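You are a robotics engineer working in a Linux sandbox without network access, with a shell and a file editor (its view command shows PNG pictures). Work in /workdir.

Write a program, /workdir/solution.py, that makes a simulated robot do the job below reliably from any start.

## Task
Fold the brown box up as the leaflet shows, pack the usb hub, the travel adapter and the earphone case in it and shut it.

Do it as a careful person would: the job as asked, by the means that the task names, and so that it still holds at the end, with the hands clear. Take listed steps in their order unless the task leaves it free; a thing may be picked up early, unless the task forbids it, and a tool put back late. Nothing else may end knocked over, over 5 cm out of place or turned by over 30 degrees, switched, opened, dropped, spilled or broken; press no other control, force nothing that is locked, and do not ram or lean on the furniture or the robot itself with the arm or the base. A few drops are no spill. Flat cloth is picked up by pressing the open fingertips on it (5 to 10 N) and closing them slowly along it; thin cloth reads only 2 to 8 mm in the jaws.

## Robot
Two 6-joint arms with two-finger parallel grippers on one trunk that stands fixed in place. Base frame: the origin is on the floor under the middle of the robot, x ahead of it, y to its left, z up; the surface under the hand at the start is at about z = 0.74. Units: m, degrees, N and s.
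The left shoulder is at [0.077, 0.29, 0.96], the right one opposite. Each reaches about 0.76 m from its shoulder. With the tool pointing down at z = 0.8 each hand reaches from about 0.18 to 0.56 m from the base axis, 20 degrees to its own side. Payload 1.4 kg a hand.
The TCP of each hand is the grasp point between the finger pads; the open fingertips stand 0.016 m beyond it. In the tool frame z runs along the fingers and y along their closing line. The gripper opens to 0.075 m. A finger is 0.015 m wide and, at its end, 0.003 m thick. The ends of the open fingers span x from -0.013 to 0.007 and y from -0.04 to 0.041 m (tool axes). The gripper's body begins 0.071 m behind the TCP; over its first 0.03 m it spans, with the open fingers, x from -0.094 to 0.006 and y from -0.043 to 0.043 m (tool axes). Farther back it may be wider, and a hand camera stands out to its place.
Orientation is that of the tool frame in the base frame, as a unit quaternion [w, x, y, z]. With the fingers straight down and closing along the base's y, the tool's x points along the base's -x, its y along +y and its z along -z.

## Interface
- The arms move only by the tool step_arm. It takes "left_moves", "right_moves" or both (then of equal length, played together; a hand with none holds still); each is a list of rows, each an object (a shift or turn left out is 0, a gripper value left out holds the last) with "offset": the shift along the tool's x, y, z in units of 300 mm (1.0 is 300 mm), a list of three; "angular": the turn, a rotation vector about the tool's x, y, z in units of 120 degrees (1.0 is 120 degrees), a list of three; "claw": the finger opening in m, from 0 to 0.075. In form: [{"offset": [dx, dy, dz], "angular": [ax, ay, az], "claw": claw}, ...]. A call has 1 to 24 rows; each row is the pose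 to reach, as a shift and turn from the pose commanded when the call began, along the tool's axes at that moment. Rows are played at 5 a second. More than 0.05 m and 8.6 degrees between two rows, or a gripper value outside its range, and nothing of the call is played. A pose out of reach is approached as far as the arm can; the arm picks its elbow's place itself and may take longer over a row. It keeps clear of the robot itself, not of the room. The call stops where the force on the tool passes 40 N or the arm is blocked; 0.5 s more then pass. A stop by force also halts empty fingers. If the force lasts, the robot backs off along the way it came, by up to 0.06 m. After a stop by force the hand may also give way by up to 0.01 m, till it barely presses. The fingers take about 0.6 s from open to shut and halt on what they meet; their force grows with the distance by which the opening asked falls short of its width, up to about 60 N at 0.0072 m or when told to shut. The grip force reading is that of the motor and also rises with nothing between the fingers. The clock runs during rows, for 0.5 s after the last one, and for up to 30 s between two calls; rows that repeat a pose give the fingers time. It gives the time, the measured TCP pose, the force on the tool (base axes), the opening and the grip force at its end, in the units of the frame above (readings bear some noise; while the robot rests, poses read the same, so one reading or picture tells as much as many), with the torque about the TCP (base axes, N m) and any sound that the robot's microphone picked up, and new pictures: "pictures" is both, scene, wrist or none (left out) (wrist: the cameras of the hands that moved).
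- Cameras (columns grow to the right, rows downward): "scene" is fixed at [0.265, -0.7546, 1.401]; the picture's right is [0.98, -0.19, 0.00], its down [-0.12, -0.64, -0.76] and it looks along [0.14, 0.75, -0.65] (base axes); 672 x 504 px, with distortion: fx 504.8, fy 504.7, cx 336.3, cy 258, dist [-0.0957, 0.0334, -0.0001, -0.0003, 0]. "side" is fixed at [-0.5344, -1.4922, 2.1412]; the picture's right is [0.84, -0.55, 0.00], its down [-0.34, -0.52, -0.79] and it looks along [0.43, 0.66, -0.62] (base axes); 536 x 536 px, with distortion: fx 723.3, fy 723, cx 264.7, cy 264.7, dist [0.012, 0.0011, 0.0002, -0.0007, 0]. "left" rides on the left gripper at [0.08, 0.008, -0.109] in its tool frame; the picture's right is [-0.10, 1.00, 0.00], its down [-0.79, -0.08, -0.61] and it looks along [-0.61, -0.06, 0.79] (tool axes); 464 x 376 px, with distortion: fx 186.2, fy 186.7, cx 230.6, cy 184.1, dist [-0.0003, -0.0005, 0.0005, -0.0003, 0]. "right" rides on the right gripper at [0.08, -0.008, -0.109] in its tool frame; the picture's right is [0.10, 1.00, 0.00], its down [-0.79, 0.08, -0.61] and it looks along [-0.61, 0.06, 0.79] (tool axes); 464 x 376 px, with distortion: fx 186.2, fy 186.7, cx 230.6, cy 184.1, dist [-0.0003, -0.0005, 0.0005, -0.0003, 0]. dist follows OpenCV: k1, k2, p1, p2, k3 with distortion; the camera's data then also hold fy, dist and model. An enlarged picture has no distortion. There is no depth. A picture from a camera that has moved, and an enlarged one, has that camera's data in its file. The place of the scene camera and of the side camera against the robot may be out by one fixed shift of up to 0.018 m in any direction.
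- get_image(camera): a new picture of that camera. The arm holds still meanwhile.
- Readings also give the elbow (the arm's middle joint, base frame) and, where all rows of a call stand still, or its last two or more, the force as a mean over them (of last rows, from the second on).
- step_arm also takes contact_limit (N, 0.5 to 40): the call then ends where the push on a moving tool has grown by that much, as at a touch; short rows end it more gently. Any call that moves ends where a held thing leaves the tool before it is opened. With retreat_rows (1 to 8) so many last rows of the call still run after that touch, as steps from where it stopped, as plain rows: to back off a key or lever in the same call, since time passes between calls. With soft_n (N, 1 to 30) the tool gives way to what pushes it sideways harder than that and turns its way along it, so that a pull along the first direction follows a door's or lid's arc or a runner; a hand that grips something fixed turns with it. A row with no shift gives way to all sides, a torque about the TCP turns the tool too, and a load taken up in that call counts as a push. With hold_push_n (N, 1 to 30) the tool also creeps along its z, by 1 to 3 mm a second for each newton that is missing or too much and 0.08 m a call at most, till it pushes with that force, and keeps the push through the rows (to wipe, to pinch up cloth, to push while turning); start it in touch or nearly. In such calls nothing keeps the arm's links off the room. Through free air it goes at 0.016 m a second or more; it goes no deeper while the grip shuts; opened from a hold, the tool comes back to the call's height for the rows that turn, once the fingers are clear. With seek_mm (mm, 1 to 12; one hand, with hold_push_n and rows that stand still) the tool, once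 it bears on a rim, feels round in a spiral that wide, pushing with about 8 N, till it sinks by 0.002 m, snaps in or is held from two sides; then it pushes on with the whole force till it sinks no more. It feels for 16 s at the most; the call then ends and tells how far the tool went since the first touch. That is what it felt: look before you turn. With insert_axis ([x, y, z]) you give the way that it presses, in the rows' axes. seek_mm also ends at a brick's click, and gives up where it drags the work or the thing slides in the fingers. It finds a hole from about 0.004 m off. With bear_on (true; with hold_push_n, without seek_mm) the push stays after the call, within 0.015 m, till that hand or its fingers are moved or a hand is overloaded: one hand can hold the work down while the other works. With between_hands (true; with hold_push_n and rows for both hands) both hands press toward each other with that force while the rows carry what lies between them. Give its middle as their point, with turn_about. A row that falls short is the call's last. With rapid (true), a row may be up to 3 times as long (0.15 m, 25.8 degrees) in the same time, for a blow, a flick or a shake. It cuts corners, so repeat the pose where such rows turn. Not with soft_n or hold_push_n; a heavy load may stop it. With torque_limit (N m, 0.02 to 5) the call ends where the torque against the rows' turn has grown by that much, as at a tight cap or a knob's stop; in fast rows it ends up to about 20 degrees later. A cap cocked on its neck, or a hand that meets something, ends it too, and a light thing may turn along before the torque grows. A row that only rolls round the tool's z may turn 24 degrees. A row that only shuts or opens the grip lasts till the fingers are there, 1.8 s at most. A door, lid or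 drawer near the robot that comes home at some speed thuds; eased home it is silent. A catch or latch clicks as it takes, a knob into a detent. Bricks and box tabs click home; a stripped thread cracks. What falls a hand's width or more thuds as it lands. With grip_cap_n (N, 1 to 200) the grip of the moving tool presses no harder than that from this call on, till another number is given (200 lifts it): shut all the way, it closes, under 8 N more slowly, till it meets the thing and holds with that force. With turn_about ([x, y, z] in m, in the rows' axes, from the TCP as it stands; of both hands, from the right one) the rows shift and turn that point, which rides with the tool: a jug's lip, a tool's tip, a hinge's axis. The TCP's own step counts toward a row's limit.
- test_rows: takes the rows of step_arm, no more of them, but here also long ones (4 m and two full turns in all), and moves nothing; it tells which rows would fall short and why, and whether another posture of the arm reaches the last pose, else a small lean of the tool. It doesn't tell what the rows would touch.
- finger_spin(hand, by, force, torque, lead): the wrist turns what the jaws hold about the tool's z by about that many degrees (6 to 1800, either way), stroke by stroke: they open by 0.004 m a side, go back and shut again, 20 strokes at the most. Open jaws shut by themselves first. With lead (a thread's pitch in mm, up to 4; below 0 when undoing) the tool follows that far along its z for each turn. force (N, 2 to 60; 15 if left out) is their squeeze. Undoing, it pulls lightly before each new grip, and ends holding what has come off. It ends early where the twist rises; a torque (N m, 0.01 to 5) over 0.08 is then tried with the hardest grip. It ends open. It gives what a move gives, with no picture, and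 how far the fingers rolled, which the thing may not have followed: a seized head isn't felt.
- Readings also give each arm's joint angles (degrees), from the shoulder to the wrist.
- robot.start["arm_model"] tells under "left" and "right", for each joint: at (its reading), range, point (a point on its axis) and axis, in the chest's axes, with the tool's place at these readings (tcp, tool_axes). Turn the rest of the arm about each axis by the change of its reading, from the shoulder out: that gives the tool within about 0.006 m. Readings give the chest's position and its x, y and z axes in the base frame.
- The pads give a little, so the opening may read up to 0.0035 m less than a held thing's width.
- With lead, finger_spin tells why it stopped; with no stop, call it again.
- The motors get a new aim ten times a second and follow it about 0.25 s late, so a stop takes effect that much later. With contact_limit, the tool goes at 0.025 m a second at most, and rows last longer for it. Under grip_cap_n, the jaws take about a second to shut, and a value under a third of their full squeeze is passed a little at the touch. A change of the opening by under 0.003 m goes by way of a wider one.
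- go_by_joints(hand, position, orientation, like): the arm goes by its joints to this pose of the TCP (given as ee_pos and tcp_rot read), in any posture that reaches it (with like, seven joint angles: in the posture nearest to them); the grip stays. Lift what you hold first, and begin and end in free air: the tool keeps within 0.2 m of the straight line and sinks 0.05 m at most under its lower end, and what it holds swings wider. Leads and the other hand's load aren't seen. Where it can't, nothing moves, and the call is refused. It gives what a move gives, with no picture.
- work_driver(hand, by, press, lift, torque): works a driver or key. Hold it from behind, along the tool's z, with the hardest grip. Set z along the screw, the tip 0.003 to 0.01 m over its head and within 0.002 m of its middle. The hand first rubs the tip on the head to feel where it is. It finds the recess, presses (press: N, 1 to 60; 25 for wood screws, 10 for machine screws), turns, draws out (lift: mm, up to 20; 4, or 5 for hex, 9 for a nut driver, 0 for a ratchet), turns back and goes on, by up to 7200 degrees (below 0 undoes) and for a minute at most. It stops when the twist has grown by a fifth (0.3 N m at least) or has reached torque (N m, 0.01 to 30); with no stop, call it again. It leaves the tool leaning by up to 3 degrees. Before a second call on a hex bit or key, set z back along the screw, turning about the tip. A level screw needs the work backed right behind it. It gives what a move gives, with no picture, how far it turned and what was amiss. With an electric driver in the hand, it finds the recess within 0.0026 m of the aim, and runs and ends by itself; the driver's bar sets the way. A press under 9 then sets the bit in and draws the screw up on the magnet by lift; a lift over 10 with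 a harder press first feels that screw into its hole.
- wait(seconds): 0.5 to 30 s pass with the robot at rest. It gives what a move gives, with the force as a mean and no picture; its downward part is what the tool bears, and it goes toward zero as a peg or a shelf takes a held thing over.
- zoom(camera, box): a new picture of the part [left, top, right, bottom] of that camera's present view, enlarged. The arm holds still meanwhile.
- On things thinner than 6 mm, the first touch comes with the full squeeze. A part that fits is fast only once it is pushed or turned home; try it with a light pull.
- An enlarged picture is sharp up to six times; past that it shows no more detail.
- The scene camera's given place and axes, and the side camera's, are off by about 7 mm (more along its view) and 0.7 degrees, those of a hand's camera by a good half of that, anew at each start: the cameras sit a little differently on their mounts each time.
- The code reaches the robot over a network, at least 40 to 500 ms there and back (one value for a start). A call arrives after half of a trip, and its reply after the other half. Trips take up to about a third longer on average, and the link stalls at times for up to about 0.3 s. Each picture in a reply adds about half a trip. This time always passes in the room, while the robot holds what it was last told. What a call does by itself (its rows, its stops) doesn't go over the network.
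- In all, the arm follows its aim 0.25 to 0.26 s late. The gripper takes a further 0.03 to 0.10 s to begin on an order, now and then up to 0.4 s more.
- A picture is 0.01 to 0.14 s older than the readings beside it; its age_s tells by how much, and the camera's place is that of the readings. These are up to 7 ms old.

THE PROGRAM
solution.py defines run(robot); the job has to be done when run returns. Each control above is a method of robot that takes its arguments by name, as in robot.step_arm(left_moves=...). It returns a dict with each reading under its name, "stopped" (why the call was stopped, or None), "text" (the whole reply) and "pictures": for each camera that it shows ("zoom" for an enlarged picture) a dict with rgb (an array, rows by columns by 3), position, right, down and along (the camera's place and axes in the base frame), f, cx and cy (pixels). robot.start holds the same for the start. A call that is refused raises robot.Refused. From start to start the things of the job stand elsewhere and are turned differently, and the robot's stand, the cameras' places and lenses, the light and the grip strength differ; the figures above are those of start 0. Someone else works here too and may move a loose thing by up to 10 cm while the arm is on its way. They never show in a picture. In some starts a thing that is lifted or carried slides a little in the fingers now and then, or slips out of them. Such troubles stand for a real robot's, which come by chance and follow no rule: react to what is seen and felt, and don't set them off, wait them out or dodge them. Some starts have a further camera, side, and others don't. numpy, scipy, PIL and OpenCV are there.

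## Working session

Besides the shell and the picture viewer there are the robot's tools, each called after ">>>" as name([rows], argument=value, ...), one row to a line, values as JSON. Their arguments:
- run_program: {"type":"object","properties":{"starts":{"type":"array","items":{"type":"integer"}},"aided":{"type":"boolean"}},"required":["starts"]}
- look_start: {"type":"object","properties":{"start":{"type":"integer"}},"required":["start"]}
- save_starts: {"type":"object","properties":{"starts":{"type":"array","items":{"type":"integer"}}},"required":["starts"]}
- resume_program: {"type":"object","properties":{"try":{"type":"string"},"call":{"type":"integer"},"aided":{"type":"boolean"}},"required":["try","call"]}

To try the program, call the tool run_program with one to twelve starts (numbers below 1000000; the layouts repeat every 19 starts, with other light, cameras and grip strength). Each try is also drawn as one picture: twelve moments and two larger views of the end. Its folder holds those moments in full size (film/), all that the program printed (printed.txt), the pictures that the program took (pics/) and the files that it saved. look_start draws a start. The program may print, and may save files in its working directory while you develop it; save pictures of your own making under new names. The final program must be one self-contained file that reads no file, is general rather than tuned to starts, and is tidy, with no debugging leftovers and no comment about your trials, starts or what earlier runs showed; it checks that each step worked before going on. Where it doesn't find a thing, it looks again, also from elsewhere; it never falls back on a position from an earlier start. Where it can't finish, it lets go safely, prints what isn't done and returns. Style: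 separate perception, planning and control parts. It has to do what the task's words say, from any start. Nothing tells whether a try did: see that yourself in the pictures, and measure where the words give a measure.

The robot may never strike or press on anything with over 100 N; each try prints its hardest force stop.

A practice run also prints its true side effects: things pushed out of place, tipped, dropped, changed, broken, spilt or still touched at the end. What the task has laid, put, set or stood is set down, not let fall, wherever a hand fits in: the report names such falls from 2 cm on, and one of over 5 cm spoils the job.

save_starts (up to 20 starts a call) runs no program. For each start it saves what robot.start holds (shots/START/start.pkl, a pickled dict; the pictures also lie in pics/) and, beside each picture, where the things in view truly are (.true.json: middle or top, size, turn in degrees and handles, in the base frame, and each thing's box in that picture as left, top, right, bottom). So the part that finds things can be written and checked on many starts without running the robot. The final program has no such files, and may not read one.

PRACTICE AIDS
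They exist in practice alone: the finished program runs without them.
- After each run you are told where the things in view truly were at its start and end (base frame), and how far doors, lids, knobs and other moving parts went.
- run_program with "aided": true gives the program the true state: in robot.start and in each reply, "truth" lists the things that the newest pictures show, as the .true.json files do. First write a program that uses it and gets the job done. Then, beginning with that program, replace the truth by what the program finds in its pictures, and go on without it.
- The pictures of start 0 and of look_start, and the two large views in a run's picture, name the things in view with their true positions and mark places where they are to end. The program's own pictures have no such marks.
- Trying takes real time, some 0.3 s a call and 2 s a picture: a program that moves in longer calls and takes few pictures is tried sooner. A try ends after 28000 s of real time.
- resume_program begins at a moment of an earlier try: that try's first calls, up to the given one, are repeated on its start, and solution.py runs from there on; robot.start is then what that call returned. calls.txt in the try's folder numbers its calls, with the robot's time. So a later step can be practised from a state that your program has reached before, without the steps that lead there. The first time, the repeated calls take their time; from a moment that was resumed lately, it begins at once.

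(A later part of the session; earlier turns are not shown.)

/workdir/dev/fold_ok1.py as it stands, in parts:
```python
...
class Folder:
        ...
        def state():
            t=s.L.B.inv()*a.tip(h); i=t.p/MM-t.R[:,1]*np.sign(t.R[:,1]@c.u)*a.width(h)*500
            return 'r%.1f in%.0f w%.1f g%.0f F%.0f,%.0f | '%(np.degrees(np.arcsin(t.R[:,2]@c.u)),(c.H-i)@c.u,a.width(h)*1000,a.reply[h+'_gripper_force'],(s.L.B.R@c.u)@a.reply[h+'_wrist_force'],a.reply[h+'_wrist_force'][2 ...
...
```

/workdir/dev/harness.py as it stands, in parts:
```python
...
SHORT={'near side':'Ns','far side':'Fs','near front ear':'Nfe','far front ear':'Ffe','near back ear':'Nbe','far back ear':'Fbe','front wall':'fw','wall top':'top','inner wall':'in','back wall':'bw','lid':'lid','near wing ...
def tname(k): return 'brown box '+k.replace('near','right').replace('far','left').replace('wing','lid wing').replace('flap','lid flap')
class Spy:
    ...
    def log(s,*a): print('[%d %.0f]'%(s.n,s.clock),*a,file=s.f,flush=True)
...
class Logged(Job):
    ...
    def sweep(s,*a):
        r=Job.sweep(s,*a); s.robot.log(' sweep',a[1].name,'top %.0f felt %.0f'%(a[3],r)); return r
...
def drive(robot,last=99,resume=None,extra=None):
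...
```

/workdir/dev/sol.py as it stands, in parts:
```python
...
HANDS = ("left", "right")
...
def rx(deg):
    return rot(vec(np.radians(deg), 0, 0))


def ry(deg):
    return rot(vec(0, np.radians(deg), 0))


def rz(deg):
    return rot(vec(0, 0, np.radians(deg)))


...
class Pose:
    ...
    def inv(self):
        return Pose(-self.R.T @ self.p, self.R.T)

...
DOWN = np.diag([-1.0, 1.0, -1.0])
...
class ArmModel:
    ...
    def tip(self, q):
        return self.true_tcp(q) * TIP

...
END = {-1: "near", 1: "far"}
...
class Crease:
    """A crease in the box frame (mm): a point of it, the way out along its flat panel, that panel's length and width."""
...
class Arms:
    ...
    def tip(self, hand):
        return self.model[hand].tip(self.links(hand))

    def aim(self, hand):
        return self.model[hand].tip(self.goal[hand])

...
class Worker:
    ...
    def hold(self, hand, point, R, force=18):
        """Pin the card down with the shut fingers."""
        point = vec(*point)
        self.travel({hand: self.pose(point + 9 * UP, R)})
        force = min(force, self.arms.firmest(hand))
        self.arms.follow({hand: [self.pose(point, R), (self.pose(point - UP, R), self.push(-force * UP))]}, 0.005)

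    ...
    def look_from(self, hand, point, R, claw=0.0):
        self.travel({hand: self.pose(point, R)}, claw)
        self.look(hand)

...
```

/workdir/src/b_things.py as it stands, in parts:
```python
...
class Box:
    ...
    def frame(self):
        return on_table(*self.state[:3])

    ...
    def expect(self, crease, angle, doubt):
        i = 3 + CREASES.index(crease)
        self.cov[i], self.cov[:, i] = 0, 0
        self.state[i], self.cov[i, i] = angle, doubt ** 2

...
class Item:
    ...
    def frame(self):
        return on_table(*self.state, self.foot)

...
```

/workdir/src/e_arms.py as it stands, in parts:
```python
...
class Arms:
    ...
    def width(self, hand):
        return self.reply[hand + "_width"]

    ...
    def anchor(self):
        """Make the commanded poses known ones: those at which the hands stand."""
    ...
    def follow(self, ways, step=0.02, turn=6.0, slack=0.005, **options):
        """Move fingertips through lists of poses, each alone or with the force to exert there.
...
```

>>> run_program(starts=[0,1,3,4,5,10], aided=true)

```text
start 0: the program ran to its end; ended at 804 s after 392 calls; force stops 1, the hardest at 40 N; side effects: none; picture: runs/092_start0/film.png
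truly, at the start (base frame, m): brown box middle [0.357, -0.037, 0.741], turned 174.0 degrees; usb hub middle [0.577, 0.141, 0.749], turned -31.0 degrees; brown box inside top [0.357, -0.039, 0.743], turned 174.0 degrees; travel adapter middle [0.551, -0.027, 0.754], turned 99.0 degrees; earphone case middle [0.551, -0.166, 0.752], turned 84.0 degrees; brown box right front ear middle [0.262, 0.085, 0.741], turned to -0.0 degrees (shut 90.0, open 0.0); brown box back wall middle [0.346, -0.149, 0.741], turned to -0.0 degrees (shut 90.0, open 0.0); brown box inner wall middle [0.374, 0.131, 0.741], turned to -0.0 degrees (shut 90.0, open 0.0); brown box wall top middle [0.371, 0.103, 0.741], turned to -0.0 degrees (shut 90.0, open 0.0); brown box right back ear middle [0.239, -0.138, 0.741], turned to 0.0 degrees (shut 90.0, open 0.0); brown box front wall middle [0.368, 0.074, 0.741], turned to -0.0 degrees (shut 90.0, open 0.0); brown box lid middle [0.335, -0.256, 0.741], turned to 0.0 degrees (shut 90.0, open 0.0); brown box right lid wing middle [0.238, -0.249, 0.741], turned to 0.0 degrees (shut 90.0, open 0.0); brown box right side middle [0.25, -0.027, 0.741], turned to -0.0 degrees (shut 90.0, open 0.0); brown box left back ear middle [0.452, -0.159, 0.741], turned to 0.0 degrees (shut 90.0, open 0.0); brown box left lid wing middle [0.431, -0.269, 0.741], turned to 0.0 degrees (shut 90.0, open 0.0)
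truly, at the end (base frame, m): brown box middle [0.411, 0.038, 0.742], turned 175.0 degrees; usb hub middle [0.5, 0.304, 0.749], turned 0.0 degrees; brown box inside top [0.411, 0.036, 0.743], turned 175.0 degrees; travel adapter middle [0.377, 0.303, 0.754], turned 180.0 degrees; earphone case middle [0.268, 0.309, 0.752], turned -101.0 degrees; brown box wall top middle [0.418, 0.121, 0.793], turned to 79.0 degrees (shut 90.0, open 0.0); brown box inner wall middle [0.417, 0.117, 0.769], turned to 100.0 degrees (shut 90.0, open 0.0); brown box front wall middle [0.418, 0.124, 0.767], turned to 89.5 degrees (shut 90.0, open 0.0); brown box left front ear middle [0.47, 0.117, 0.768], turned to 89.6 degrees (shut 90.0, open 0.0); brown box right front ear middle [0.365, 0.125, 0.768], turned to 89.6 degrees (shut 90.0, open 0.0); brown box right side middle [0.329, 0.044, 0.767], turned to 88.8 degrees (shut 90.0, open 0.0); brown box right back ear middle [0.351, -0.04, 0.768], turned to 92.4 degrees (shut 90.0, open 0.0); brown box left side middle [0.493, 0.031, 0.767], turned to 88.8 degrees (shut 90.0, open 0.0); brown box back wall middle [0.402, -0.074, 0.742], turned to -0.0 degrees (shut 90.0, open 0.0); brown box left back ear middle [0.458, -0.049, 0.768], turned to 91.5 degrees (shut 90.0, open 0.0); brown box right lid wing middle [0.297, -0.176, 0.742], turned to 0.1 degrees (shut 90.0, open 0.0)
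truly, parts that move: brown box right front ear turns from 90 (shut) to 0 (open) degrees: -0 at the start, -37.3 to 146.7 on the way, 89.6 at the end; brown box back wall turns from 90 (shut) to 0 (open) degrees: -0 at the start, -2 to 0.4 on the way, -0 at the end; brown box inner wall turns from 90 (shut) to 0 (open) degrees: -0 at the start, -0 to 122.5 on the way, 100 at the end; brown box wall top turns from 90 (shut) to 0 (open) degrees: -0 at the start, -0 to 80.5 on the way, 79 at the end; brown box right back ear turns from 90 (shut) to 0 (open) degrees: 0 at the start, -37.3 to 159.2 on the way, 92.4 at the end; brown box front wall turns from 90 (shut) to 0 (open) degrees: -0 at the start, -0.3 to 91.2 on the way, 89.5 at the end; brown box lid turns from 90 (shut) to 0 (open) degrees: 0 at the start, -0.4 to 0.1 on the way, -0.2 at the end; brown box right lid wing turns from 90 (shut) to 0 (open) degrees: 0 at the start, 0 to 0.2 on the way, 0.1 at the end
FAILED lock the front wall Trouble("a pose is out of the left arm's reach")

start 1: the program ran to its end; ended at 937 s after 441 calls; force stops 0; side effects: none; picture: runs/092_start1/film.png
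truly, at the start (base frame, m): brown box middle [0.357, -0.096, 0.741], turned -175.0 degrees; usb hub middle [0.551, 0.055, 0.749], turned 100.0 degrees; brown box inside top [0.357, -0.098, 0.743], turned -175.0 degrees; travel adapter middle [0.583, 0.181, 0.754], turned -69.0 degrees; earphone case middle [0.557, -0.272, 0.752], turned 179.0 degrees; brown box back wall middle [0.366, -0.208, 0.741], turned to -0.0 degrees (shut 90.0, open 0.0); brown box left back ear middle [0.473, -0.199, 0.741], turned to 0.0 degrees (shut 90.0, open 0.0); brown box right back ear middle [0.259, -0.216, 0.741], turned to 0.0 degrees (shut 90.0, open 0.0); brown box lid middle [0.375, -0.314, 0.741], turned to 0.0 degrees (shut 90.0, open 0.0); brown box left side middle [0.464, -0.087, 0.741], turned to -0.0 degrees (shut 90.0, open 0.0); brown box right side middle [0.25, -0.105, 0.741], turned to -0.0 degrees (shut 90.0, open 0.0); brown box left lid wing middle [0.471, -0.31, 0.741], turned to 0.0 degrees (shut 90.0, open 0.0); brown box right lid wing middle [0.278, -0.326, 0.741], turned to 0.0 degrees (shut 90.0, open 0.0); door lever middle [0.089, 0.514, 1.021], turned to -0.0 degrees (shut 0.0, open 40.0); brown box front wall middle [0.348, 0.016, 0.741], turned to -0.0 degrees (shut 90.0, open 0.0); brown box lid flap middle [0.383, -0.417, 0.741], turned to 0.0 degrees (shut 90.0, open 0.0)
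truly, at the end (base frame, m): brown box middle [0.397, 0.006, 0.742], turned 178.0 degrees; usb hub middle [0.513, 0.305, 0.749], turned 179.0 degrees; brown box inside top [0.397, 0.004, 0.743], turned 178.0 degrees; travel adapter middle [0.585, 0.182, 0.754], turned -70.0 degrees; earphone case middle [0.38, 0.306, 0.752], turned 180.0 degrees; brown box lid flap middle [0.387, -0.316, 0.742], turned to 0.3 degrees (shut 90.0, open 0.0); brown box right lid wing middle [0.293, -0.214, 0.742], turned to 0.2 degrees (shut 90.0, open 0.0); brown box lid middle [0.39, -0.213, 0.741], turned to 0.0 degrees (shut 90.0, open 0.0); brown box wall top middle [0.4, 0.122, 0.786], turned to 38.2 degrees (shut 90.0, open 0.0); brown box inner wall middle [0.399, 0.098, 0.797], turned to 71.8 degrees (shut 90.0, open 0.0); brown box right front ear middle [0.345, 0.093, 0.769], turned to 86.2 degrees (shut 90.0, open 0.0); brown box front wall middle [0.4, 0.107, 0.762], turned to 54.2 degrees (shut 90.0, open 0.0); brown box left lid wing middle [0.487, -0.22, 0.742], turned to 0.2 degrees (shut 90.0, open 0.0); brown box right back ear middle [0.339, -0.076, 0.769], turned to 90.2 degrees (shut 90.0, open 0.0); brown box back wall middle [0.393, -0.106, 0.742], turned to -0.1 degrees (shut 90.0, open 0.0); brown box left front ear middle [0.456, 0.09, 0.771], turned to 83.8 degrees (shut 90.0, open 0.0)
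truly, parts that move: brown box back wall turns from 90 (shut) to 0 (open) degrees: -0 at the start, -1.2 to 2.6 on the way, -0.1 at the end; brown box left back ear turns from 90 (shut) to 0 (open) degrees: 0 at the start, -4.8 to 159.4 on the way, 91.9 at the end; brown box right back ear turns from 90 (shut) to 0 (open) degrees: 0 at the start, -19.6 to 158.9 on the way, 90.2 at the end; brown box lid turns from 90 (shut) to 0 (open) degrees: 0 at the start, -0.3 to 0.1 on the way, 0 at the end; brown box left side turns from 90 (shut) to 0 (open) degrees: -0 at the start, -0.1 to 136.9 on the way, 81.5 at the end; brown box right side turns from 90 (shut) to 0 (open) degrees: -0 at the start, -0 to 143.3 on the way, 85 at the end; brown box left lid wing turns from 90 (shut) to 0 (open) degrees: 0 at the start, 0 to 0.2 on the way, 0.2 at the end; brown box right lid wing turns from 90 (shut) to 0 (open) degrees: 0 at the start, 0 to 0.2 on the way, 0.2 at the end
FAILED lock the front wall Trouble("the tabs haven't clicked")

start 3: the program ran to its end; ended at 1538 s after 753 calls; force stops 0; side effects: none; picture: runs/092_start3/film.png
truly, at the start (base frame, m): brown box middle [0.379, 0.28, 0.742], turned -178.0 degrees; usb hub middle [0.511, 0.24, 0.752], turned -107.0 degrees; brown box inside top [0.379, 0.279, 0.743], turned -178.0 degrees; travel adapter middle [0.526, 0.134, 0.756], turned -147.0 degrees; earphone case middle [0.533, 0.007, 0.752], turned -94.0 degrees; brown box right lid wing middle [0.292, 0.054, 0.741], turned to 0.0 degrees (shut 90.0, open 0.0); brown box lid flap middle [0.392, -0.041, 0.742], turned to -0.0 degrees (shut 90.0, open 0.0); brown box lid middle [0.388, 0.061, 0.742], turned to -0.0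 degrees (shut 90.0, open 0.0); brown box right back ear middle [0.277, 0.164, 0.741], turned to 0.0 degrees (shut 90.0, open 0.0); brown box right side middle [0.272, 0.276, 0.742], turned to 0.0 degrees (shut 90.0, open 0.0); brown box right front ear middle [0.268, 0.388, 0.742], turned to -0.0 degrees (shut 90.0, open 0.0); brown box back wall middle [0.384, 0.168, 0.742], turned to 0.0 degrees (shut 90.0, open 0.0); brown box front wall middle [0.375, 0.392, 0.742], turned to -0.0 degrees (shut 90.0, open 0.0); brown box left lid wing middle [0.485, 0.062, 0.742], turned to 0.0 degrees (shut 90.0, open 0.0); brown box wall top middle [0.374, 0.421, 0.742], turned to -0.0 degrees (shut 90.0, open 0.0); brown box inner wall middle [0.373, 0.45, 0.742], turned to -0.0 degrees (shut 90.0, open 0.0)
truly, at the end (base frame, m): brown box middle [0.401, 0.06, 0.741], turned 175.0 degrees; usb hub middle [0.55, 0.419, 0.749], turned -82.0 degrees; brown box inside top [0.4, 0.058, 0.743], turned 175.0 degrees; travel adapter middle [0.457, 0.336, 0.754], turned 180.0 degrees; earphone case middle [0.356, 0.408, 0.752], turned -159.0 degrees; brown box lid flap middle [0.374, -0.25, 0.76], turned to 60.6 degrees (shut 90.0, open 0.0); brown box right front ear middle [0.299, 0.165, 0.765], turned to -63.5 degrees (shut 90.0, open 0.0); lattice grid middle [0.362, -0.395, 0.749], turned 0.0 degrees; brown box right lid wing middle [0.305, -0.155, 0.761], turned to 89.7 degrees (shut 90.0, open 0.0); brown box wall top middle [0.408, 0.143, 0.793], turned to 78.9 degrees (shut 90.0, open 0.0); brown box front wall middle [0.408, 0.147, 0.767], turned to 89.5 degrees (shut 90.0, open 0.0); brown box inner wall middle [0.407, 0.14, 0.769], turned to 100.2 degrees (shut 90.0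, open 0.0); brown box lid middle [0.382, -0.158, 0.741], turned to 0.0 degrees (shut 90.0, open 0.0); brown box left lid wing middle [0.46, -0.168, 0.761], turned to 85.6 degrees (shut 90.0, open 0.0); brown box right side middle [0.317, 0.067, 0.767], turned to 84.9 degrees (shut 90.0, open 0.0); brown box right back ear middle [0.31, -0.044, 0.767], turned to 3.7 degrees (shut 90.0, open 0.0)
truly, parts that move: brown box right lid wing turns from 90 (shut) to 0 (open) degrees: 0 at the start, 0 to 154.4 on the way, 89.7 at the end; brown box lid flap turns from 90 (shut) to 0 (open) degrees: -0 at the start, -0 to 107.9 on the way, 60.6 at the end; brown box lid turns from 90 (shut) to 0 (open) degrees: -0 at the start, -0.4 to 1.8 on the way, 0 at the end; brown box right back ear turns from 90 (shut) to 0 (open) degrees: 0 at the start, -73.1 to 30.7 on the way, 3.7 at the end; brown box right side turns from 90 (shut) to 0 (open) degrees: 0 at the start, 0 to 159.3 on the way, 84.9 at the end; brown box right front ear turns from 90 (shut) to 0 (open) degrees: -0 at the start, -73.1 to 0.2 on the way, -63.5 at the end; brown box back wall turns from 90 (shut) to 0 (open) degrees: 0 at the start, -2.3 to 2 on the way, -0 at the end; brown box front wall turns from 90 (shut) to 0 (open) degrees: -0 at the start, -0.2 to 90.6 on the way, 89.5 at the end
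FAILED raise the back wall Trouble("a pose is out of the right arm's reach")

start 4: the program ran to its end; ended at 1307 s after 558 calls; force stops 0; side effects: none; picture: runs/092_start4/film.png
truly, at the start (base frame, m): brown box middle [0.392, 0.022, 0.741], turned -174.0 degrees; usb hub middle [0.598, 0.122, 0.749], turned 83.0 degrees; brown box inside top [0.392, 0.02, 0.743], turned -174.0 degrees; travel adapter middle [0.613, -0.211, 0.754], turned 64.0 degrees; earphone case middle [0.594, -0.066, 0.752], turned -91.0 degrees; brown box right back ear middle [0.298, -0.101, 0.741], turned to 0.0 degrees (shut 90.0, open 0.0); brown box right lid wing middle [0.32, -0.21, 0.741], turned to 0.0 degrees (shut 90.0, open 0.0); brown box right front ear middle [0.273, 0.122, 0.741], turned to -0.0 degrees (shut 90.0, open 0.0); brown box back wall middle [0.405, -0.09, 0.741], turned to -0.0 degrees (shut 90.0, open 0.0); brown box lid middle [0.416, -0.196, 0.741], turned to 0.0 degrees (shut 90.0, open 0.0); brown box right side middle [0.286, 0.01, 0.741], turned to -0.0 degrees (shut 90.0, open 0.0); brown box front wall middle [0.38, 0.133, 0.741], turned to -0.0 degrees (shut 90.0, open 0.0); brown box wall top middle [0.377, 0.162, 0.741], turned to -0.0 degrees (shut 90.0, open 0.0); brown box inner wall middle [0.373, 0.19, 0.741], turned to -0.0 degrees (shut 90.0, open 0.0); brown box lid flap middle [0.428, -0.298, 0.741], turned to 0.0 degrees (shut 90.0, open 0.0); brown box left lid wing middle [0.513, -0.189, 0.741], turned to 0.0 degrees (shut 90.0, open 0.0)
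truly, at the end (base frame, m): brown box middle [0.434, 0.067, 0.741], turned 165.0 degrees; usb hub middle [0.496, 0.322, 0.749], turned -167.0 degrees; brown box inside top [0.433, 0.066, 0.743], turned 165.0 degrees; travel adapter middle [0.364, 0.328, 0.754], turned -2.0 degrees; earphone case middle [0.434, 0.424, 0.752], turned 37.0 degrees; brown box lid flap middle [0.35, -0.243, 0.742], turned to 0.1 degrees (shut 90.0, open 0.0); brown box right front ear middle [0.36, 0.204, 0.748], turned to -0.0 degrees (shut 90.0, open 0.0); brown box inner wall middle [0.477, 0.229, 0.751], turned to 19.3 degrees (shut 90.0, open 0.0); lattice grid middle [0.412, -0.445, 0.749], turned 0.0 degrees; brown box wall top middle [0.47, 0.204, 0.742], turned to 1.8 degrees (shut 90.0, open 0.0); brown box lid middle [0.377, -0.144, 0.742], turned to -0.4 degrees (shut 90.0, open 0.0); brown box right lid wing middle [0.282, -0.123, 0.742], turned to 0.1 degrees (shut 90.0, open 0.0); brown box front wall middle [0.463, 0.176, 0.742], turned to 0.2 degrees (shut 90.0, open 0.0); brown box right side middle [0.331, 0.095, 0.748], turned to 13.9 degrees (shut 90.0, open 0.0); brown box left lid wing middle [0.469, -0.173, 0.742], turned to 0.2 degrees (shut 90.0, open 0.0); brown box left front ear middle [0.546, 0.153, 0.767], turned to -3.9 degrees (shut 90.0, open 0.0)
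truly, parts that move: brown box right back ear turns from 90 (shut) to 0 (open) degrees: 0 at the start, 0 to 0.3 on the way, 0.1 at the end; brown box right lid wing turns from 90 (shut) to 0 (open) degrees: 0 at the start, 0 to 0.2 on the way, 0.1 at the end; brown box right front ear turns from 90 (shut) to 0 (open) degrees: -0 at the start, -0 to 0.1 on the way, -0 at the end; brown box back wall turns from 90 (shut) to 0 (open) degrees: -0 at the start, -0.1 to 0.5 on the way, 0.3 at the end; brown box lid turns from 90 (shut) to 0 (open) degrees: 0 at the start, -0.5 to 0.1 on the way, -0.4 at the end; brown box right side turns from 90 (shut) to 0 (open) degrees: -0 at the start, -0 to 14 on the way, 13.9 at the end; brown box front wall turns from 90 (shut) to 0 (open) degrees: -0 at the start, -0.2 to 0.5 on the way, 0.2 at the end; brown box wall top turns from 90 (shut) to 0 (open) degrees: -0 at the start, -0 to 12.7 on the way, 1.8 at the end
FAILED raise the near side Trouble("the near side doesn't stay up")

start 5: the program ran to its end; ended at 544 s after 290 calls; force stops 0; side effects: none; picture: runs/092_start5/film.png
truly, at the start (base frame, m): brown box middle [0.342, -0.063, 0.741], turned -152.0 degrees; usb hub middle [0.523, 0.181, 0.749], turned -92.0 degrees; brown box inside top [0.342, -0.064, 0.743], turned -152.0 degrees; travel adapter middle [0.542, 0.03, 0.754], turned -122.0 degrees; earphone case middle [0.532, -0.227, 0.755], turned -67.0 degrees; brown box back wall middle [0.394, -0.162, 0.741], turned to -0.0 degrees (shut 90.0, open 0.0); brown box inner wall middle [0.262, 0.087, 0.741], turned to 0.0 degrees (shut 90.0, open 0.0); brown box wall top middle [0.275, 0.062, 0.741], turned to -0.0 degrees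 (shut 90.0, open 0.0); brown box front wall middle [0.289, 0.037, 0.741], turned to -0.0 degrees (shut 90.0, open 0.0); brown box left front ear middle [0.383, 0.087, 0.741], turned to 0.0 degrees (shut 90.0, open 0.0); brown box right back ear middle [0.299, -0.211, 0.742], turned to 0.0 degrees (shut 90.0, open 0.0); brown box right side middle [0.247, -0.113, 0.742], turned to -0.0 degrees (shut 90.0, open 0.0); brown box lid middle [0.444, -0.256, 0.741], turned to 0.0 degrees (shut 90.0, open 0.0); brown box left back ear middle [0.488, -0.111, 0.741], turned to 0.0 degrees (shut 90.0, open 0.0); brown box right lid wing middle [0.361, -0.304, 0.741], turned to 0.0 degrees (shut 90.0, open 0.0); brown box right front ear middle [0.194, -0.013, 0.742], turned to -0.0 degrees (shut 90.0, open 0.0)
truly, at the end (base frame, m): brown box middle [0.418, 0.061, 0.741], turned 172.0 degrees; usb hub middle [0.497, 0.338, 0.749], turned -180.0 degrees; brown box inside top [0.417, 0.059, 0.743], turned 172.0 degrees; earphone case middle [0.267, 0.361, 0.752], turned -80.0 degrees; brown box lid flap middle [0.37, -0.257, 0.742], turned to 0.4 degrees (shut 90.0, open 0.0); brown box right front ear middle [0.346, 0.185, 0.767], turned to -11.7 degrees (shut 90.0, open 0.0); brown box inner wall middle [0.442, 0.227, 0.751], turned to 18.2 degrees (shut 90.0, open 0.0); brown box right lid wing middle [0.289, -0.145, 0.742], turned to 0.2 degrees (shut 90.0, open 0.0); brown box lid middle [0.385, -0.156, 0.742], turned to -0.1 degrees (shut 90.0, open 0.0); brown box wall top middle [0.438, 0.201, 0.742], turned to 3.3 degrees (shut 90.0, open 0.0); brown box front wall middle [0.434, 0.172, 0.742], turned to 0.0 degrees (shut 90.0, open 0.0); lattice grid middle [0.362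, -0.495, 0.749], turned 0.0 degrees; brown box right side middle [0.335, 0.073, 0.767], turned to 86.6 degrees (shut 90.0, open 0.0); brown box left lid wing middle [0.481, -0.173, 0.742], turned to 0.5 degrees (shut 90.0, open 0.0); brown box left front ear middle [0.52, 0.16, 0.767], turned to -5.0 degrees (shut 90.0, open 0.0); brown box right back ear middle [0.313, -0.036, 0.767], turned to -11.7 degrees (shut 90.0, open 0.0)
truly, parts that move: brown box back wall turns from 90 (shut) to 0 (open) degrees: -0 at the start, -0.1 to 0.3 on the way, 0 at the end; brown box inner wall turns from 90 (shut) to 0 (open) degrees: 0 at the start, -0.1 to 44.5 on the way, 18.2 at the end; brown box wall top turns from 90 (shut) to 0 (open) degrees: -0 at the start, -0 to 15.6 on the way, 3.3 at the end; brown box front wall turns from 90 (shut) to 0 (open) degrees: -0 at the start, -0.3 to 0.3 on the way, 0 at the end; brown box left front ear turns from 90 (shut) to 0 (open) degrees: 0 at the start, -17.4 to 0.1 on the way, -5 at the end; brown box right back ear turns from 90 (shut) to 0 (open) degrees: 0 at the start, -27.9 to 0.5 on the way, -11.7 at the end; brown box right side turns from 90 (shut) to 0 (open) degrees: -0 at the start, -0 to 146.7 on the way, 86.6 at the end; brown box lid turns from 90 (shut) to 0 (open) degrees: 0 at the start, -0.3 to 0.1 on the way, -0.1 at the end
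FAILED fold in a far ear Trouble("a pose is out of the left arm's reach")

start 10: the program ran to its end; ended at 772 s after 349 calls; force stops 1, the hardest at 40 N; side effects: none; picture: runs/092_start10/film.png
truly, at the start (base frame, m): brown box middle [0.4, 0.048, 0.741], turned -162.0 degrees; usb hub middle [0.598, 0.205, 0.749], turned 95.0 degrees; brown box inside top [0.401, 0.046, 0.743], turned -162.0 degrees; travel adapter middle [0.577, 0.111, 0.754], turned 100.0 degrees; earphone case middle [0.59, -0.058, 0.754], turned -165.0 degrees; brown box inner wall middle [0.349, 0.21, 0.742], turned to -0.0 degrees (shut 90.0, open 0.0); brown box wall top middle [0.357, 0.182, 0.742], turned to -0.0 degrees (shut 90.0, open 0.0); brown box right side middle [0.298, 0.015, 0.741], turned to 0.0 degrees (shut 90.0, open 0.0); brown box right back ear middle [0.333, -0.091, 0.741], turned to 0.0 degrees (shut 90.0, open 0.0); brown box front wall middle [0.366, 0.155, 0.742], turned to -0.0 degrees (shut 90.0, open 0.0); brown box right front ear middle [0.264, 0.122, 0.741], turned to -0.0 degrees (shut 90.0, open 0.0); brown box left front ear middle [0.468, 0.188, 0.741], turned to 0.0 degrees (shut 90.0, open 0.0); brown box back wall middle [0.435, -0.059, 0.741], turned to -0.0 degrees (shut 90.0, open 0.0); brown box right lid wing middle [0.376, -0.193, 0.741], turned to 0.0 degrees (shut 90.0, open 0.0); brown box lid middle [0.467, -0.161, 0.741], turned to 0.0 degrees (shut 90.0, open 0.0); brown box left side middle [0.502, 0.081, 0.741], turned to -0.0 degrees (shut 90.0, open 0.0)
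truly, at the end (base frame, m): brown box middle [0.4, 0.062, 0.741], turned 178.0 degrees; usb hub middle [0.462, 0.458, 0.749], turned -158.0 degrees; brown box inside top [0.4, 0.06, 0.743], turned 178.0 degrees; travel adapter middle [0.577, 0.111, 0.754], turned 100.0 degrees; earphone case middle [0.493, 0.349, 0.752], turned 169.0 degrees; brown box inner wall middle [0.403, 0.141, 0.769], turned to 99.2 degrees (shut 90.0, open 0.0); brown box wall top middle [0.403, 0.145, 0.793], turned to 79.8 degrees (shut 90.0, open 0.0); brown box front wall middle [0.403, 0.148, 0.767], turned to 89.5 degrees (shut 90.0, open 0.0); brown box left front ear middle [0.456, 0.143, 0.768], turned to 89.6 degrees (shut 90.0, open 0.0); brown box right front ear middle [0.35, 0.147, 0.768], turned to 89.6 degrees (shut 90.0, open 0.0); brown box right side middle [0.318, 0.065, 0.767], turned to 88.9 degrees (shut 90.0, open 0.0); brown box right back ear middle [0.343, -0.019, 0.768], turned to 90.4 degrees (shut 90.0, open 0.0); brown box left side middle [0.482, 0.058, 0.767], turned to 88.9 degrees (shut 90.0, open 0.0); brown box back wall middle [0.396, -0.051, 0.741], turned to 0.0 degrees (shut 90.0, open 0.0); brown box left back ear middle [0.45, -0.023, 0.768], turned to 91.4 degrees (shut 90.0, open 0.0); brown box right lid wing middle [0.295, -0.157, 0.742], turned to 0.2 degrees (shut 90.0, open 0.0)
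truly, parts that move: brown box inner wall turns from 90 (shut) to 0 (open) degrees: -0 at the start, -0 to 123.8 on the way, 99.2 at the end; brown box wall top turns from 90 (shut) to 0 (open) degrees: -0 at the start, -0 to 81.2 on the way, 79.8 at the end; brown box right side turns from 90 (shut) to 0 (open) degrees: 0 at the start, 0 to 144.9 on the way, 88.9 at the end; brown box right back ear turns from 90 (shut) to 0 (open) degrees: 0 at the start, -23.9 to 155.4 on the way, 90.4 at the end; brown box front wall turns from 90 (shut) to 0 (open) degrees: -0 at the start, -0.2 to 90.6 on the way, 89.5 at the end; brown box right front ear turns from 90 (shut) to 0 (open) degrees: -0 at the start, -23.9 to 149.1 on the way, 89.6 at the end; brown box left front ear turns from 90 (shut) to 0 (open) degrees: 0 at the start, -13.9 to 142.8 on the way, 89.6 at the end; brown box back wall turns from 90 (shut) to 0 (open) degrees: -0 at the start, -1.7 to 0.7 on the way, 0 at the end
FAILED lock the front wall Trouble("a pose is out of the left arm's reach")
```

```bash
cd /workdir; python dev/rep.py 092
```

```text
092_start0 t 802 n 390 ... 1mmmmd 3BB 4bBs 5dbxBss 10cc! | last 10
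      10@388 follow click_wall lock_front attempt:  a pose is out of the left arm's reach
      FAILED sol.Trouble: a pose is out of the left arm's reach
092_start1 t 926 n 435 ... 1mmmd 3BB 4bBs 5dbBs 10!d! | last 10
      10@326 roll_wall lock_front attempt:  the front wall isn't rolled in
      10@382 stopped in row 7 (right hand): the arm was blocked; the commanded pose is no
      10@385 stopped in row 14 (right hand): the arm was blocked; the commanded pose is n
      10@390 lock_front attempt:  the tabs haven't clicked
      10@427 stopped in row 7 (right hand): the arm was blocked; the commanded pose is no
      10@430 stopped in row 14 (right hand): the arm was blocked; the commanded pose is n
      FAILED sol.Trouble: the tabs haven't clicked
092_start3 t 1520 n 744 ... 1mmmddmmmm 3B 4bbss 5dbBss 10d!!cc 11Bs 12bbbBBs 13bBBs 14!! | last 14
      10@442 stopped in row 10 (right hand): the arm was blocked; the commanded pose is n
      10@445 stopped in row 12 (right hand): the arm was blocked; the commanded pose is n
      10@448 stopped in row 13 (right hand): the arm was blocked; the commanded pose is n
      10@453 stopped in row 14 (right hand): the arm was blocked; the commanded pose is n
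      10@461 lock_front attempt:  the tabs haven't clicked
      10@487 roll_wall lock_front attempt:  the front wall isn't rolled in
      10@532 stopped in row 7 (right hand): the arm was blocked (hand on something outsid
092_start4 t 1289 n 551 ... 1mmmmd 3BB 4bss 5dbbsssss!dsssss!dsssss | last 5
      5@319 fold raise_side attempt:  the near side doesn't stay up
      5@435 fold raise_side attempt:  the near side doesn't stay up
      FAILED sol.Trouble: the near side doesn't stay up
092_start5 t 534 n 284 ... 1mmmmmmd 3BB 4bBs 5dB!s 6!! | last 6
      5@217 stopped in row 4 (left hand): the arm was blocked (hand on something outside
      5@219 send play follow sweep:  stopped in row 4 (left hand): the arm was blocked (hand on something 
      6@258 follow travel swing_ear fold_ear:  a pose is out of the left arm's reach
      6@271 follow travel swing_ear fold_ear:  a pose is out of the left arm's reach
      FAILED sol.Trouble: a pose is out of the left arm's reach
092_start10 t 770 n 347 ... 1mmdd 3BB 4bBs 5dxbBs 10cc! | last 10
      10@338 stopped in row 7 (right hand): the arm was blocked (hand on something outsid
      10@341 stopped in row 14 (right hand): the arm was blocked (hand on something outsi
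      10@345 follow click_wall lock_front attempt:  a pose is out of the left arm's reach
      FAILED sol.Trouble: a pose is out of the left arm's reach
```

```bash
cd /workdir/runs; f(){ echo "== $1"; awk -v a=$2 -v b=$3 '{n=substr($1,2)+0} /^\[/ && n>=a && n<=b' 092_start$1/log.txt | grep -v "left the tool" | sed 's/; the commanded.*//; s/ real [0-9]* cpu.*//' | cut -c1-150; }; f 3 170 400; f 4 100 300
```

```text
== 3
[173 328]  look l 361 62 -0.1 (365 58 -1) a94/0.99
[181 349]  bite inner wall behind 13.0 (11.400000000000006, True)
[182 349]  look l 359 63 -0.1 (365 58 -1) top=-0(2) in=12(11) a90/0.97
[182 349] STEP 4 raise the far side
[184 353]  look l 360 63 -0.1 (365 58 -1) a90/1.00
[191 370]  bite far side behind 13.0 (12.0, False)
[192 370]  look l 361 63 0.1 (364 58 -1) Fs=15(5) a75/0.99
[199 388]  bite far side behind 10.5 (8.299999999999997, False)
[200 388]  look l 359 61 1.8 (357 57 0) Fs=27(10) a81/0.95
[202 390]  look l 360 67 2.2 (357 57 0) Fs=33(10) Fbe=-5(0) a90/0.97
[217 425]  sweep far side top 149 felt 147
[220 428]  look l 353 63 3.7 (354 60 2) Fs=82(79) Fbe=-5(-1) a99/1.00
[223 431]  look l 353 55 3.2 (354 60 2) Fbe=-3(-1) a107/0.96
[241 464]  sweep far side top 154 felt 154
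[244 467]  look l 352 62 3.8 (353 62 3) Fs=88(85) Ffe=-2(-7) Fbe=-3(-7) a88/0.91
[244 467] STEP 5 raise the near side
[244 467]  drag [395.  60.   0.]
[252 486]  look l 391 67 1.8 (396 61 1) Fs=86(85) Fbe=-4 a101/0.98
[257 495]  look l 393 67 1.7 (396 61 1) Fbe=-6 a86/1.00
[264 513]  bite near side behind 13.0 (12.0, False)
[265 513]  look l 391 69 1.7 (395 61 1) Ns=7(13) Fs=86(85) a87/0.97
[273 533]  bite near side behind 10.5 (7.0, True)
[274 533]  look l 392 68 1.4 (396 61 1) Ns=24(23) a87/0.99
[276 535]  look l 392 67 1.7 (396 61 1) Ns=30(23) Nbe=-6(0) Fbe=-7 a94/1.00
[290 568]  sweep near side top 149 felt 157
[293 571]  look l 401 72 -3.3 (405 67 -4) Ns=52(52) Ffe=-4(-7) Fbe=-7(-7) a85/0.99
[296 574]  look l 401 71 -3.2 (405 67 -4) Ffe=-4 Nbe=-4(0) a68/0.97
[315 609]  sweep near side top 165 felt 164
[318 612]  look l 403 73 -4.3 (407 69 -5) Ns=95(94) Nfe=-0(-40) Ffe=-5(-7) Nbe=-4(-40) a68/0.86
[318 612] STEP 6 fold in a far ear
[330 638]  look l 403 75 -4.8 (406 70 -5) Ns=95(94) Ffe=-6(-7) Nbe=-3 a68/0.93
[341 667]  look l 401 73 -4.3 (406 69 -5) Ns=95(94) Fs=86(85) Nfe=-0(-40) Ffe=99(86) Nbe=-3(-40) a100/0.80
[341 667] STEP 7 fold in a far ear
[350 688]  look r 403 76 -4.6 (406 70 -5) Ffe=87(86) Nbe=-3 Fbe=-7(-7) a49/0.94
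[361 716]  look r 402 76 -4.3 (406 70 -5) Nbe=-4(-40) Fbe=102(91) in=12 a90/0.81
[361 716] STEP 8 fold in a near ear
[373 741]  look l 403 72 -4.6 (406 70 -5) Ns=95(95) Ffe=85(86) Fbe=87(91) in=12(11) a84/0.93
[385 771]  look l 400 75 -4.0 (406 71 -5) Ns=96(94) Fs=86(85) Nfe=83(-41) a104/0.80
[385 771] STEP 9 fold in a near ear
[396 794]  look r 402 79 -4.7 (405 71 -5) Ns=96(97) Nfe=87(-41) Fbe=87 a99/0.96
== 4
[115 248] STEP 3 start the inner wall
[120 262]  look l 358 50 2.7 (369 45 2) a98/0.99
[128 286]  bite inner wall behind 13.0 (9.600000000000001, True)
[129 286]  look l 358 52 2.4 (369 46 2) top=-0(2) in=11(10) a91/0.97
[137 311]  bite inner wall behind 13.0 (7.899999999999999, True)
[138 311]  look l 358 53 2.5 (369 47 2) in=21(20) a95/0.97
[138 311] STEP 4 raise the far side
[140 316]  look l 358 53 2.6 (369 47 2) a86/1.00
[147 337]  bite far side behind 13.0 (16.900000000000006, False)
[148 337]  look l 359 52 2.9 (366 48 2) Fs=18(7) a79/0.99
[150 340]  look l 360 57 3.2 (366 48 2) Fs=25(7) Ffe=-3(0) Fbe=-5(0) a96/0.99
[166 382]  sweep far side top 149 felt 148
[169 386]  look l 355 61 5.2 (363 52 4) Fs=83(81) a93/0.96
[172 391]  look l 356 54 5.1 (363 52 4) a172/0.97
[189 429]  sweep far side top 153 felt 151
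[192 433]  look l 354 57 5.2 (363 53 5) Fs=86(85) Ffe=-3(-4) Fbe=-1(-4) a96/0.98
[192 433] STEP 5 raise the near side
[192 433]  drag [395.  50.   0.]
[200 456]  look l 387 53 2.9 (400 47 2) a101/0.97
[205 467]  look l 391 54 3.3 (400 47 2) Fs=85(84) a79/1.00
[212 488]  bite near side behind 13.0 (9.600000000000001, False)
[213 488]  look l 387 55 3.3 (398 47 2) Fbe=-3(-4) a81/1.00
[220 510]  bite near side behind 11.9 (9.899999999999999, False)
[221 510]  look l 388 54 3.1 (399 46 2) Ns=22(12) Fbe=-3 a77/1.00
[223 513]  look l 390 56 2.8 (399 46 2) Ns=26(12) Nfe=-3(0) Nbe=-9(0) Fbe=-3(-4) a95/1.00
[236 550]  sweep near side top 149 felt 153
[239 554]  look l 395 61 0.3 (404 51 -1) Ns=47(14) Nfe=-2(0) Ffe=-3(-4) a86/0.98
[242 559]  look l 394 58 0.0 (404 51 -1) Ns=27(14) Ffe=-3 Nbe=-9(0) a71/0.99
[256 597]  sweep near side top 165 felt 164
[259 601]  look l 400 66 -2.5 (409 54 -3) Ns=48(14) Ffe=-3(-4) a86/0.98
[262 606]  look l 400 63 -2.3 (409 54 -3) Ns=27(14) Ffe=-3 a70/0.97
[276 644]  sweep near side top 165 felt 169
[279 648]  look l 404 66 -5.1 (415 58 -6) Ns=47(14) Ffe=-3(-4) Nbe=-10 a84/0.98
[282 652]  look l 405 67 -5.0 (415 59 -6) Ns=27(14) Ffe=-3 Nbe=-9(0) a68/0.99
[296 691]  sweep near side top 165 felt 169
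[299 694]  look l 411 73 -7.9 (420 62 -9) Ns=45(14) Ffe=-3(-4) a86/0.98
```

```bash
cd /workdir/runs; f(){ echo "== $1"; awk -v a=$2 -v b=$3 '{n=substr($1,2)+0} /^\[/ && n>=a && n<=b' 092_start$1/log.txt | grep -v "left the tool" | sed 's/; the commanded.*//; s/ real [0-9]* cpu.*//' | cut -c1-150; }; f 5 185 290; f 1 130 400; f 0 345 400; f 10 305 350
```

```text
== 5
[191 355]  look l 391 52 1.6 (397 52 2) Ffe=-6(-5) Fbe=-4 a95/0.97
[196 363]  look l 392 51 1.5 (397 52 2) Fs=85(84) a84/1.00
[204 384]  bite near side behind 13.0 (11.899999999999999, True)
[205 384]  look l 390 52 1.4 (396 52 2) Ns=20(20) Fbe=-4(-5) a76/1.00
[207 386]  look l 390 52 1.5 (396 52 2) Ns=26(20) Nfe=-3(0) Nbe=-5(0) a89/1.00
[217 409]   MSG stopped in row 4 (left hand): the arm was blocked (hand on something outside)
[219 410]  LET GO  line 1190, in send <-  line 1198, in play <-  line 1223, in follow <-  line 1543, in sweep sol.Trouble: stopped in row 4 (left hand
[229 429]  look l 410 54 -6.3 (414 59 -7) Ns=41(46) Fbe=-4 a70/0.99
[231 431]  look l 410 56 -6.8 (414 59 -7) Fbe=-4(-5) a83/1.00
[249 465]  sweep near side top 149 felt 148
[252 468]  look l 413 66 -8.5 (417 61 -8) Ns=87(87) Nfe=-1(-12) Nbe=-5(-12) a70/0.90
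[252 468] STEP 6 fold in a far ear
[258 486]  LET GO  line 1220, in follow <-  line 1282, in travel <-  line 1595, in swing_ear <-  line 1789, in fold_ear sol.Trouble: a pose is out of 
[271 510]  LET GO  line 1220, in follow <-  line 1282, in travel <-  line 1595, in swing_ear <-  line 1789, in fold_ear sol.Trouble: a pose is out of 
[284 534] FAILED urn action()
== 1
[133 260]  bite far side behind 13.0 (12.700000000000003, False)
[134 260]  look l 357 22 1.3 (366 16 1) Fs=12(6) a81/0.99
[142 282]  bite far side behind 10.5 (9.600000000000001, True)
[143 282]  look l 354 22 2.8 (358 14 2) Fs=30(16) a74/0.96
[145 284]  look l 355 24 3.0 (358 14 2) Fs=36(16) Fbe=-5(0) a88/0.99
[162 324]  sweep far side top 149 felt 148
[165 327]  look l 349 23 4.2 (356 18 4) Fs=85(81) in=21(21) a97/1.00
[165 327] STEP 5 raise the near side
[165 327]  drag [395.  30.   0.]
[173 347]  look l 389 30 1.8 (399 23 1) Fs=83(81) Fbe=-2 in=21(21) a94/0.94
[178 357]  look l 390 30 1.7 (399 23 1) a85/1.00
[185 376]  bite near side behind 13.0 (12.700000000000003, False)
[186 376]  look l 389 30 1.5 (398 23 1) Ns=13(14) a83/1.00
[194 397]  bite near side behind 10.5 (6.800000000000004, True)
[195 397]  look l 391 30 1.6 (400 23 1) Ns=24(24) a81/1.00
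[197 400]  look l 390 28 1.4 (400 23 1) Ns=29(24) Fs=81(80) Nfe=-2(0) Nbe=-4(0) a84/1.00
[213 436]  sweep near side top 149 felt 149
[216 440]  look l 397 32 -1.6 (406 27 -2) Ns=86(84) Nfe=-6(-7) Nbe=-5(-7) a79/1.00
[216 440] STEP 6 fold in a far ear
[227 467]  look l 399 31 -2.1 (406 27 -2) Fs=81(80) Nfe=-8 a76/0.93
[238 497]  look l 396 30 -1.2 (405 26 -2) Fs=81(80) Nfe=-7(-7) Ffe=102(84) a124/1.00
[238 497] STEP 7 fold in a far ear
[249 520]  look r 396 31 -1.6 (403 25 -2) Ffe=87(84) Nbe=-7 a66/0.99
[260 550]  look r 394 32 -1.6 (403 25 -2) Nbe=-7(-7) Fbe=107(93) in=20 a133/1.00
[260 550] STEP 8 fold in a near ear
[272 576]  look l 395 29 -1.7 (403 25 -2) Ns=85(86) Ffe=84(84) Fbe=87(93) in=20(21) a84/0.99
[284 609]  look l 394 29 -1.8 (403 25 -2) Ns=86(85) Fs=81(80) Nfe=84(86) a141/0.98
[284 609] STEP 9 fold in a near ear
[293 630]  look r 396 32 -2.4 (404 25 -2) Ns=86(86) Fs=80(80) Nfe=87(86) Nbe=-7(-7) Fbe=89 a104/1.00
[304 661]  look r 397 30 -2.2 (405 24 -2) Ns=86(85) Nfe=87(86) Nbe=76(92) Fbe=89(93) in=20 a132/1.00
[304 661] STEP 10 lock the front wall
[308 668]  look l 397 30 -1.6 (405 24 -2) Nfe=87(86) Nbe=87 in=20(21) a213/0.96
[326 708]  LET GO  line 1633, in roll_wall <-  line 1804, in lock_front <-  line 1742, in attempt <- Traceback (most recent call last): sol.Trouble: t
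[337 728]  look l 397 7 -1.9 (404 -1 -2) Ns=82(81) Nfe=87(86) Fbe=88 fw=56(54) top=11(27) in=45(23) a178/0.91
[337 728]  drag [395.  30.   0.]
[343 741]  look l 394 24 -0.2 (402 18 -1) Nfe=87(86) Nbe=87(92) Fbe=90(93) fw=56(52) top=11(27) in=36(23) a155/0.99
[382 816]   MSG stopped in row 7 (right hand): the arm was blocked
[385 822]   MSG stopped in row 14 (right hand): the arm was blocked
[390 832]  LET GO  line 1807, in lock_front <-  line 1742, in attempt <- Traceback (most recent call last): sol.Trouble: the tabs haven't clicked
[399 847]  look l 393 16 -1.2 (398 10 -1) Ns=84(85) Fs=82(81) Nbe=87 fw=90(54) top=78(37) in=101(71) a192/0.97
== 0
[348 718]  look r 402 34 -3.6 (408 33 -3) Nbe=90(92) Fbe=88(92) in=18 a116/0.96
[348 718] STEP 10 lock the front wall
[352 726]  look l 401 32 -3.5 (408 33 -3) Nbe=87(92) Fbe=88 in=18(20) a255/0.98
[383 792]   MSG heard: click, click
[388 801]  LET GO  line 1220, in follow <-  line 1657, in click_wall <-  line 1805, in lock_front <-  line 1742, in attempt sol.Trouble: a pose is out
[390 802] FAILED 46, in attempt
== 10
[338 755]   MSG stopped in row 7 (right hand): the arm was blocked (hand on something outside)
[341 761]   MSG heard: click, click
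[341 761]   MSG stopped in row 14 (right hand): the arm was blocked (hand on something outside)
[345 768]  LET GO  line 1220, in follow <-  line 1657, in click_wall <-  line 1805, in lock_front <-  line 1742, in attempt sol.Trouble: a pose is out
[347 770] FAILED 46, in attempt
```

```bash
cd /workdir; cat >> dev/harness.py <<'E'
def trace(job,names,cams=('left',)):
    """picture + truth after every follow inside these methods"""
    a=job.arms; r=job.robot; follow=a.follow
    def f(ways,*x,**k):
        try: follow(ways,*x,**k)
        finally:
            st=[s.name for s in traceback.extract_stack()]
            if set(names)&set(st) and 'travel' not in st[-2:-1]:
                for c in cams: r.get_image(camera=c)
                t=r.truth['brown box']; o=''
                for h in HANDS:
                    if a.aim(h).p[2]<.9:
                        B=job.box.frame.inv(); o+=' %s %s e%s F%s w%.0f'%(h[0],(B*a.tip(h)).p*1000,(B.R@(a.tip(h).p-a.aim(h).p))*1000,np.round(B.R@a.force[h][:3]).astype(int),a.width(h)*1000)
                r.log('  T',o,'box %.0f %.0f %.0f z%.0f'%(t['centre'][0]*1000,t['centre'][1]*1000,t['yaw']%360-180,t['centre'][2]*1000-741),*['%s=%.0f'%(SHORT[k],r.truth[tname(k)]['now']) for k in job.watch if tname(k) in r.fresh])
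    a.follow=f
    def undo(): del a.follow
    return undo
E
cat > dev/exp.py <<'E'
from harness import *
def run(robot):
    job=drive(robot,last=0,resume='/workdir/runs/092_start4/at_192.pkl'); job.watch=['near side']
    k=-1; crease = Crease(END[k] + " side", (k * 81.5, 40, 1.5), (k, 0, 0), 50, 167)
    job.box.state[:3]=(.388,.054,3.1); job.box.expect('near side',12,1); job.robot.n=221; job.arms.anchor()
    R=ry(8 * k) @ rx(-22) @ rz(-90) @ DOWN
    job.look_from('left', (*crease.point[:2], 75), R, 0.045)
    trace(job,['sweep','hold'])
    job.hold('right',(-k * 50, -55, 3), rx(35) @ rz(90 + 20 * k) @ DOWN)
    job.sweep('left',crease,R,149)
E
```

```text
(no output)
```

>>> resume_program(try="092_start4", call=221, aided=true)

```text
start 4: the program ran to its end; ended at 556 s after 23 calls; force stops 0; side effects: kit box is still touched; picture: runs/093_start4/film.png
truly, at the start (base frame, m): brown box middle [0.392, 0.022, 0.741], turned -174.0 degrees; usb hub middle [0.598, 0.122, 0.749], turned 83.0 degrees; brown box inside top [0.392, 0.02, 0.743], turned -174.0 degrees; travel adapter middle [0.613, -0.211, 0.754], turned 64.0 degrees; earphone case middle [0.594, -0.066, 0.752], turned -91.0 degrees; brown box right back ear middle [0.298, -0.101, 0.741], turned to 0.0 degrees (shut 90.0, open 0.0); brown box right lid wing middle [0.32, -0.21, 0.741], turned to 0.0 degrees (shut 90.0, open 0.0); brown box right front ear middle [0.273, 0.122, 0.741], turned to -0.0 degrees (shut 90.0, open 0.0); brown box back wall middle [0.405, -0.09, 0.741], turned to -0.0 degrees (shut 90.0, open 0.0); brown box lid middle [0.416, -0.196, 0.741], turned to 0.0 degrees (shut 90.0, open 0.0); brown box right side middle [0.286, 0.01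, 0.741], turned to -0.0 degrees (shut 90.0, open 0.0); brown box front wall middle [0.38, 0.133, 0.741], turned to -0.0 degrees (shut 90.0, open 0.0); brown box wall top middle [0.377, 0.162, 0.741], turned to -0.0 degrees (shut 90.0, open 0.0); brown box inner wall middle [0.373, 0.19, 0.741], turned to -0.0 degrees (shut 90.0, open 0.0); brown box lid flap middle [0.428, -0.298, 0.741], turned to 0.0 degrees (shut 90.0, open 0.0); brown box left lid wing middle [0.513, -0.189, 0.741], turned to 0.0 degrees (shut 90.0, open 0.0)
truly, at the end (base frame, m): brown box middle [0.405, 0.051, 0.741], turned 179.0 degrees; usb hub middle [0.496, 0.322, 0.749], turned -167.0 degrees; brown box inside top [0.405, 0.049, 0.743], turned 179.0 degrees; travel adapter middle [0.364, 0.328, 0.754], turned -2.0 degrees; earphone case middle [0.434, 0.424, 0.752], turned 37.0 degrees; brown box left back ear middle [0.489, -0.063, 0.766], turned to -4.0 degrees (shut 90.0, open 0.0); brown box back wall middle [0.403, -0.062, 0.742], turned to 0.4 degrees (shut 90.0, open 0.0); brown box right side middle [0.299, 0.052, 0.748], turned to 13.9 degrees (shut 90.0, open 0.0); brown box left side middle [0.489, 0.049, 0.767], turned to 84.1 degrees (shut 90.0, open 0.0); brown box right front ear middle [0.301, 0.165, 0.748], turned to 0.0 degrees (shut 90.0, open 0.0); brown box front wall middle [0.407, 0.163, 0.742], turned to 0.1 degrees (shut 90.0, open 0.0); brown box wall top middle [0.408, 0.192, 0.742], turned to 2.0 degrees (shut 90.0, open 0.0); brown box inner wall middle [0.408, 0.218, 0.751], turned to 19.5 degrees (shut 90.0, open 0.0); brown box lid middle [0.401, -0.169, 0.742], turned to -0.4 degrees (shut 90.0, open 0.0); brown box right back ear middle [0.297,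 -0.059, 0.748], turned to 0.3 degrees (shut 90.0, open 0.0); brown box left lid wing middle [0.498, -0.174, 0.742], turned to 0.1 degrees (shut 90.0, open 0.0)
truly, parts that move: brown box right back ear turns from 90 (shut) to 0 (open) degrees: 0 at the start, 0 to 0.3 on the way, 0.3 at the end; brown box right lid wing turns from 90 (shut) to 0 (open) degrees: 0 at the start, 0 to 0.1 on the way, 0.1 at the end; brown box right front ear turns from 90 (shut) to 0 (open) degrees: -0 at the start, -0 to 0.1 on the way, 0 at the end; brown box back wall turns from 90 (shut) to 0 (open) degrees: -0 at the start, -0.1 to 0.4 on the way, 0.4 at the end; brown box lid turns from 90 (shut) to 0 (open) degrees: 0 at the start, -0.4 to 0.1 on the way, -0.4 at the end; brown box right side turns from 90 (shut) to 0 (open) degrees: -0 at the start, -0 to 13.9 on the way, 13.9 at the end; brown box front wall turns from 90 (shut) to 0 (open) degrees: -0 at the start, -0.2 to 0.5 on the way, 0.1 at the end; brown box wall top turns from 90 (shut) to 0 (open) degrees: -0 at the start, -0 to 12.7 on the way, 2 at the end
ok 192
```

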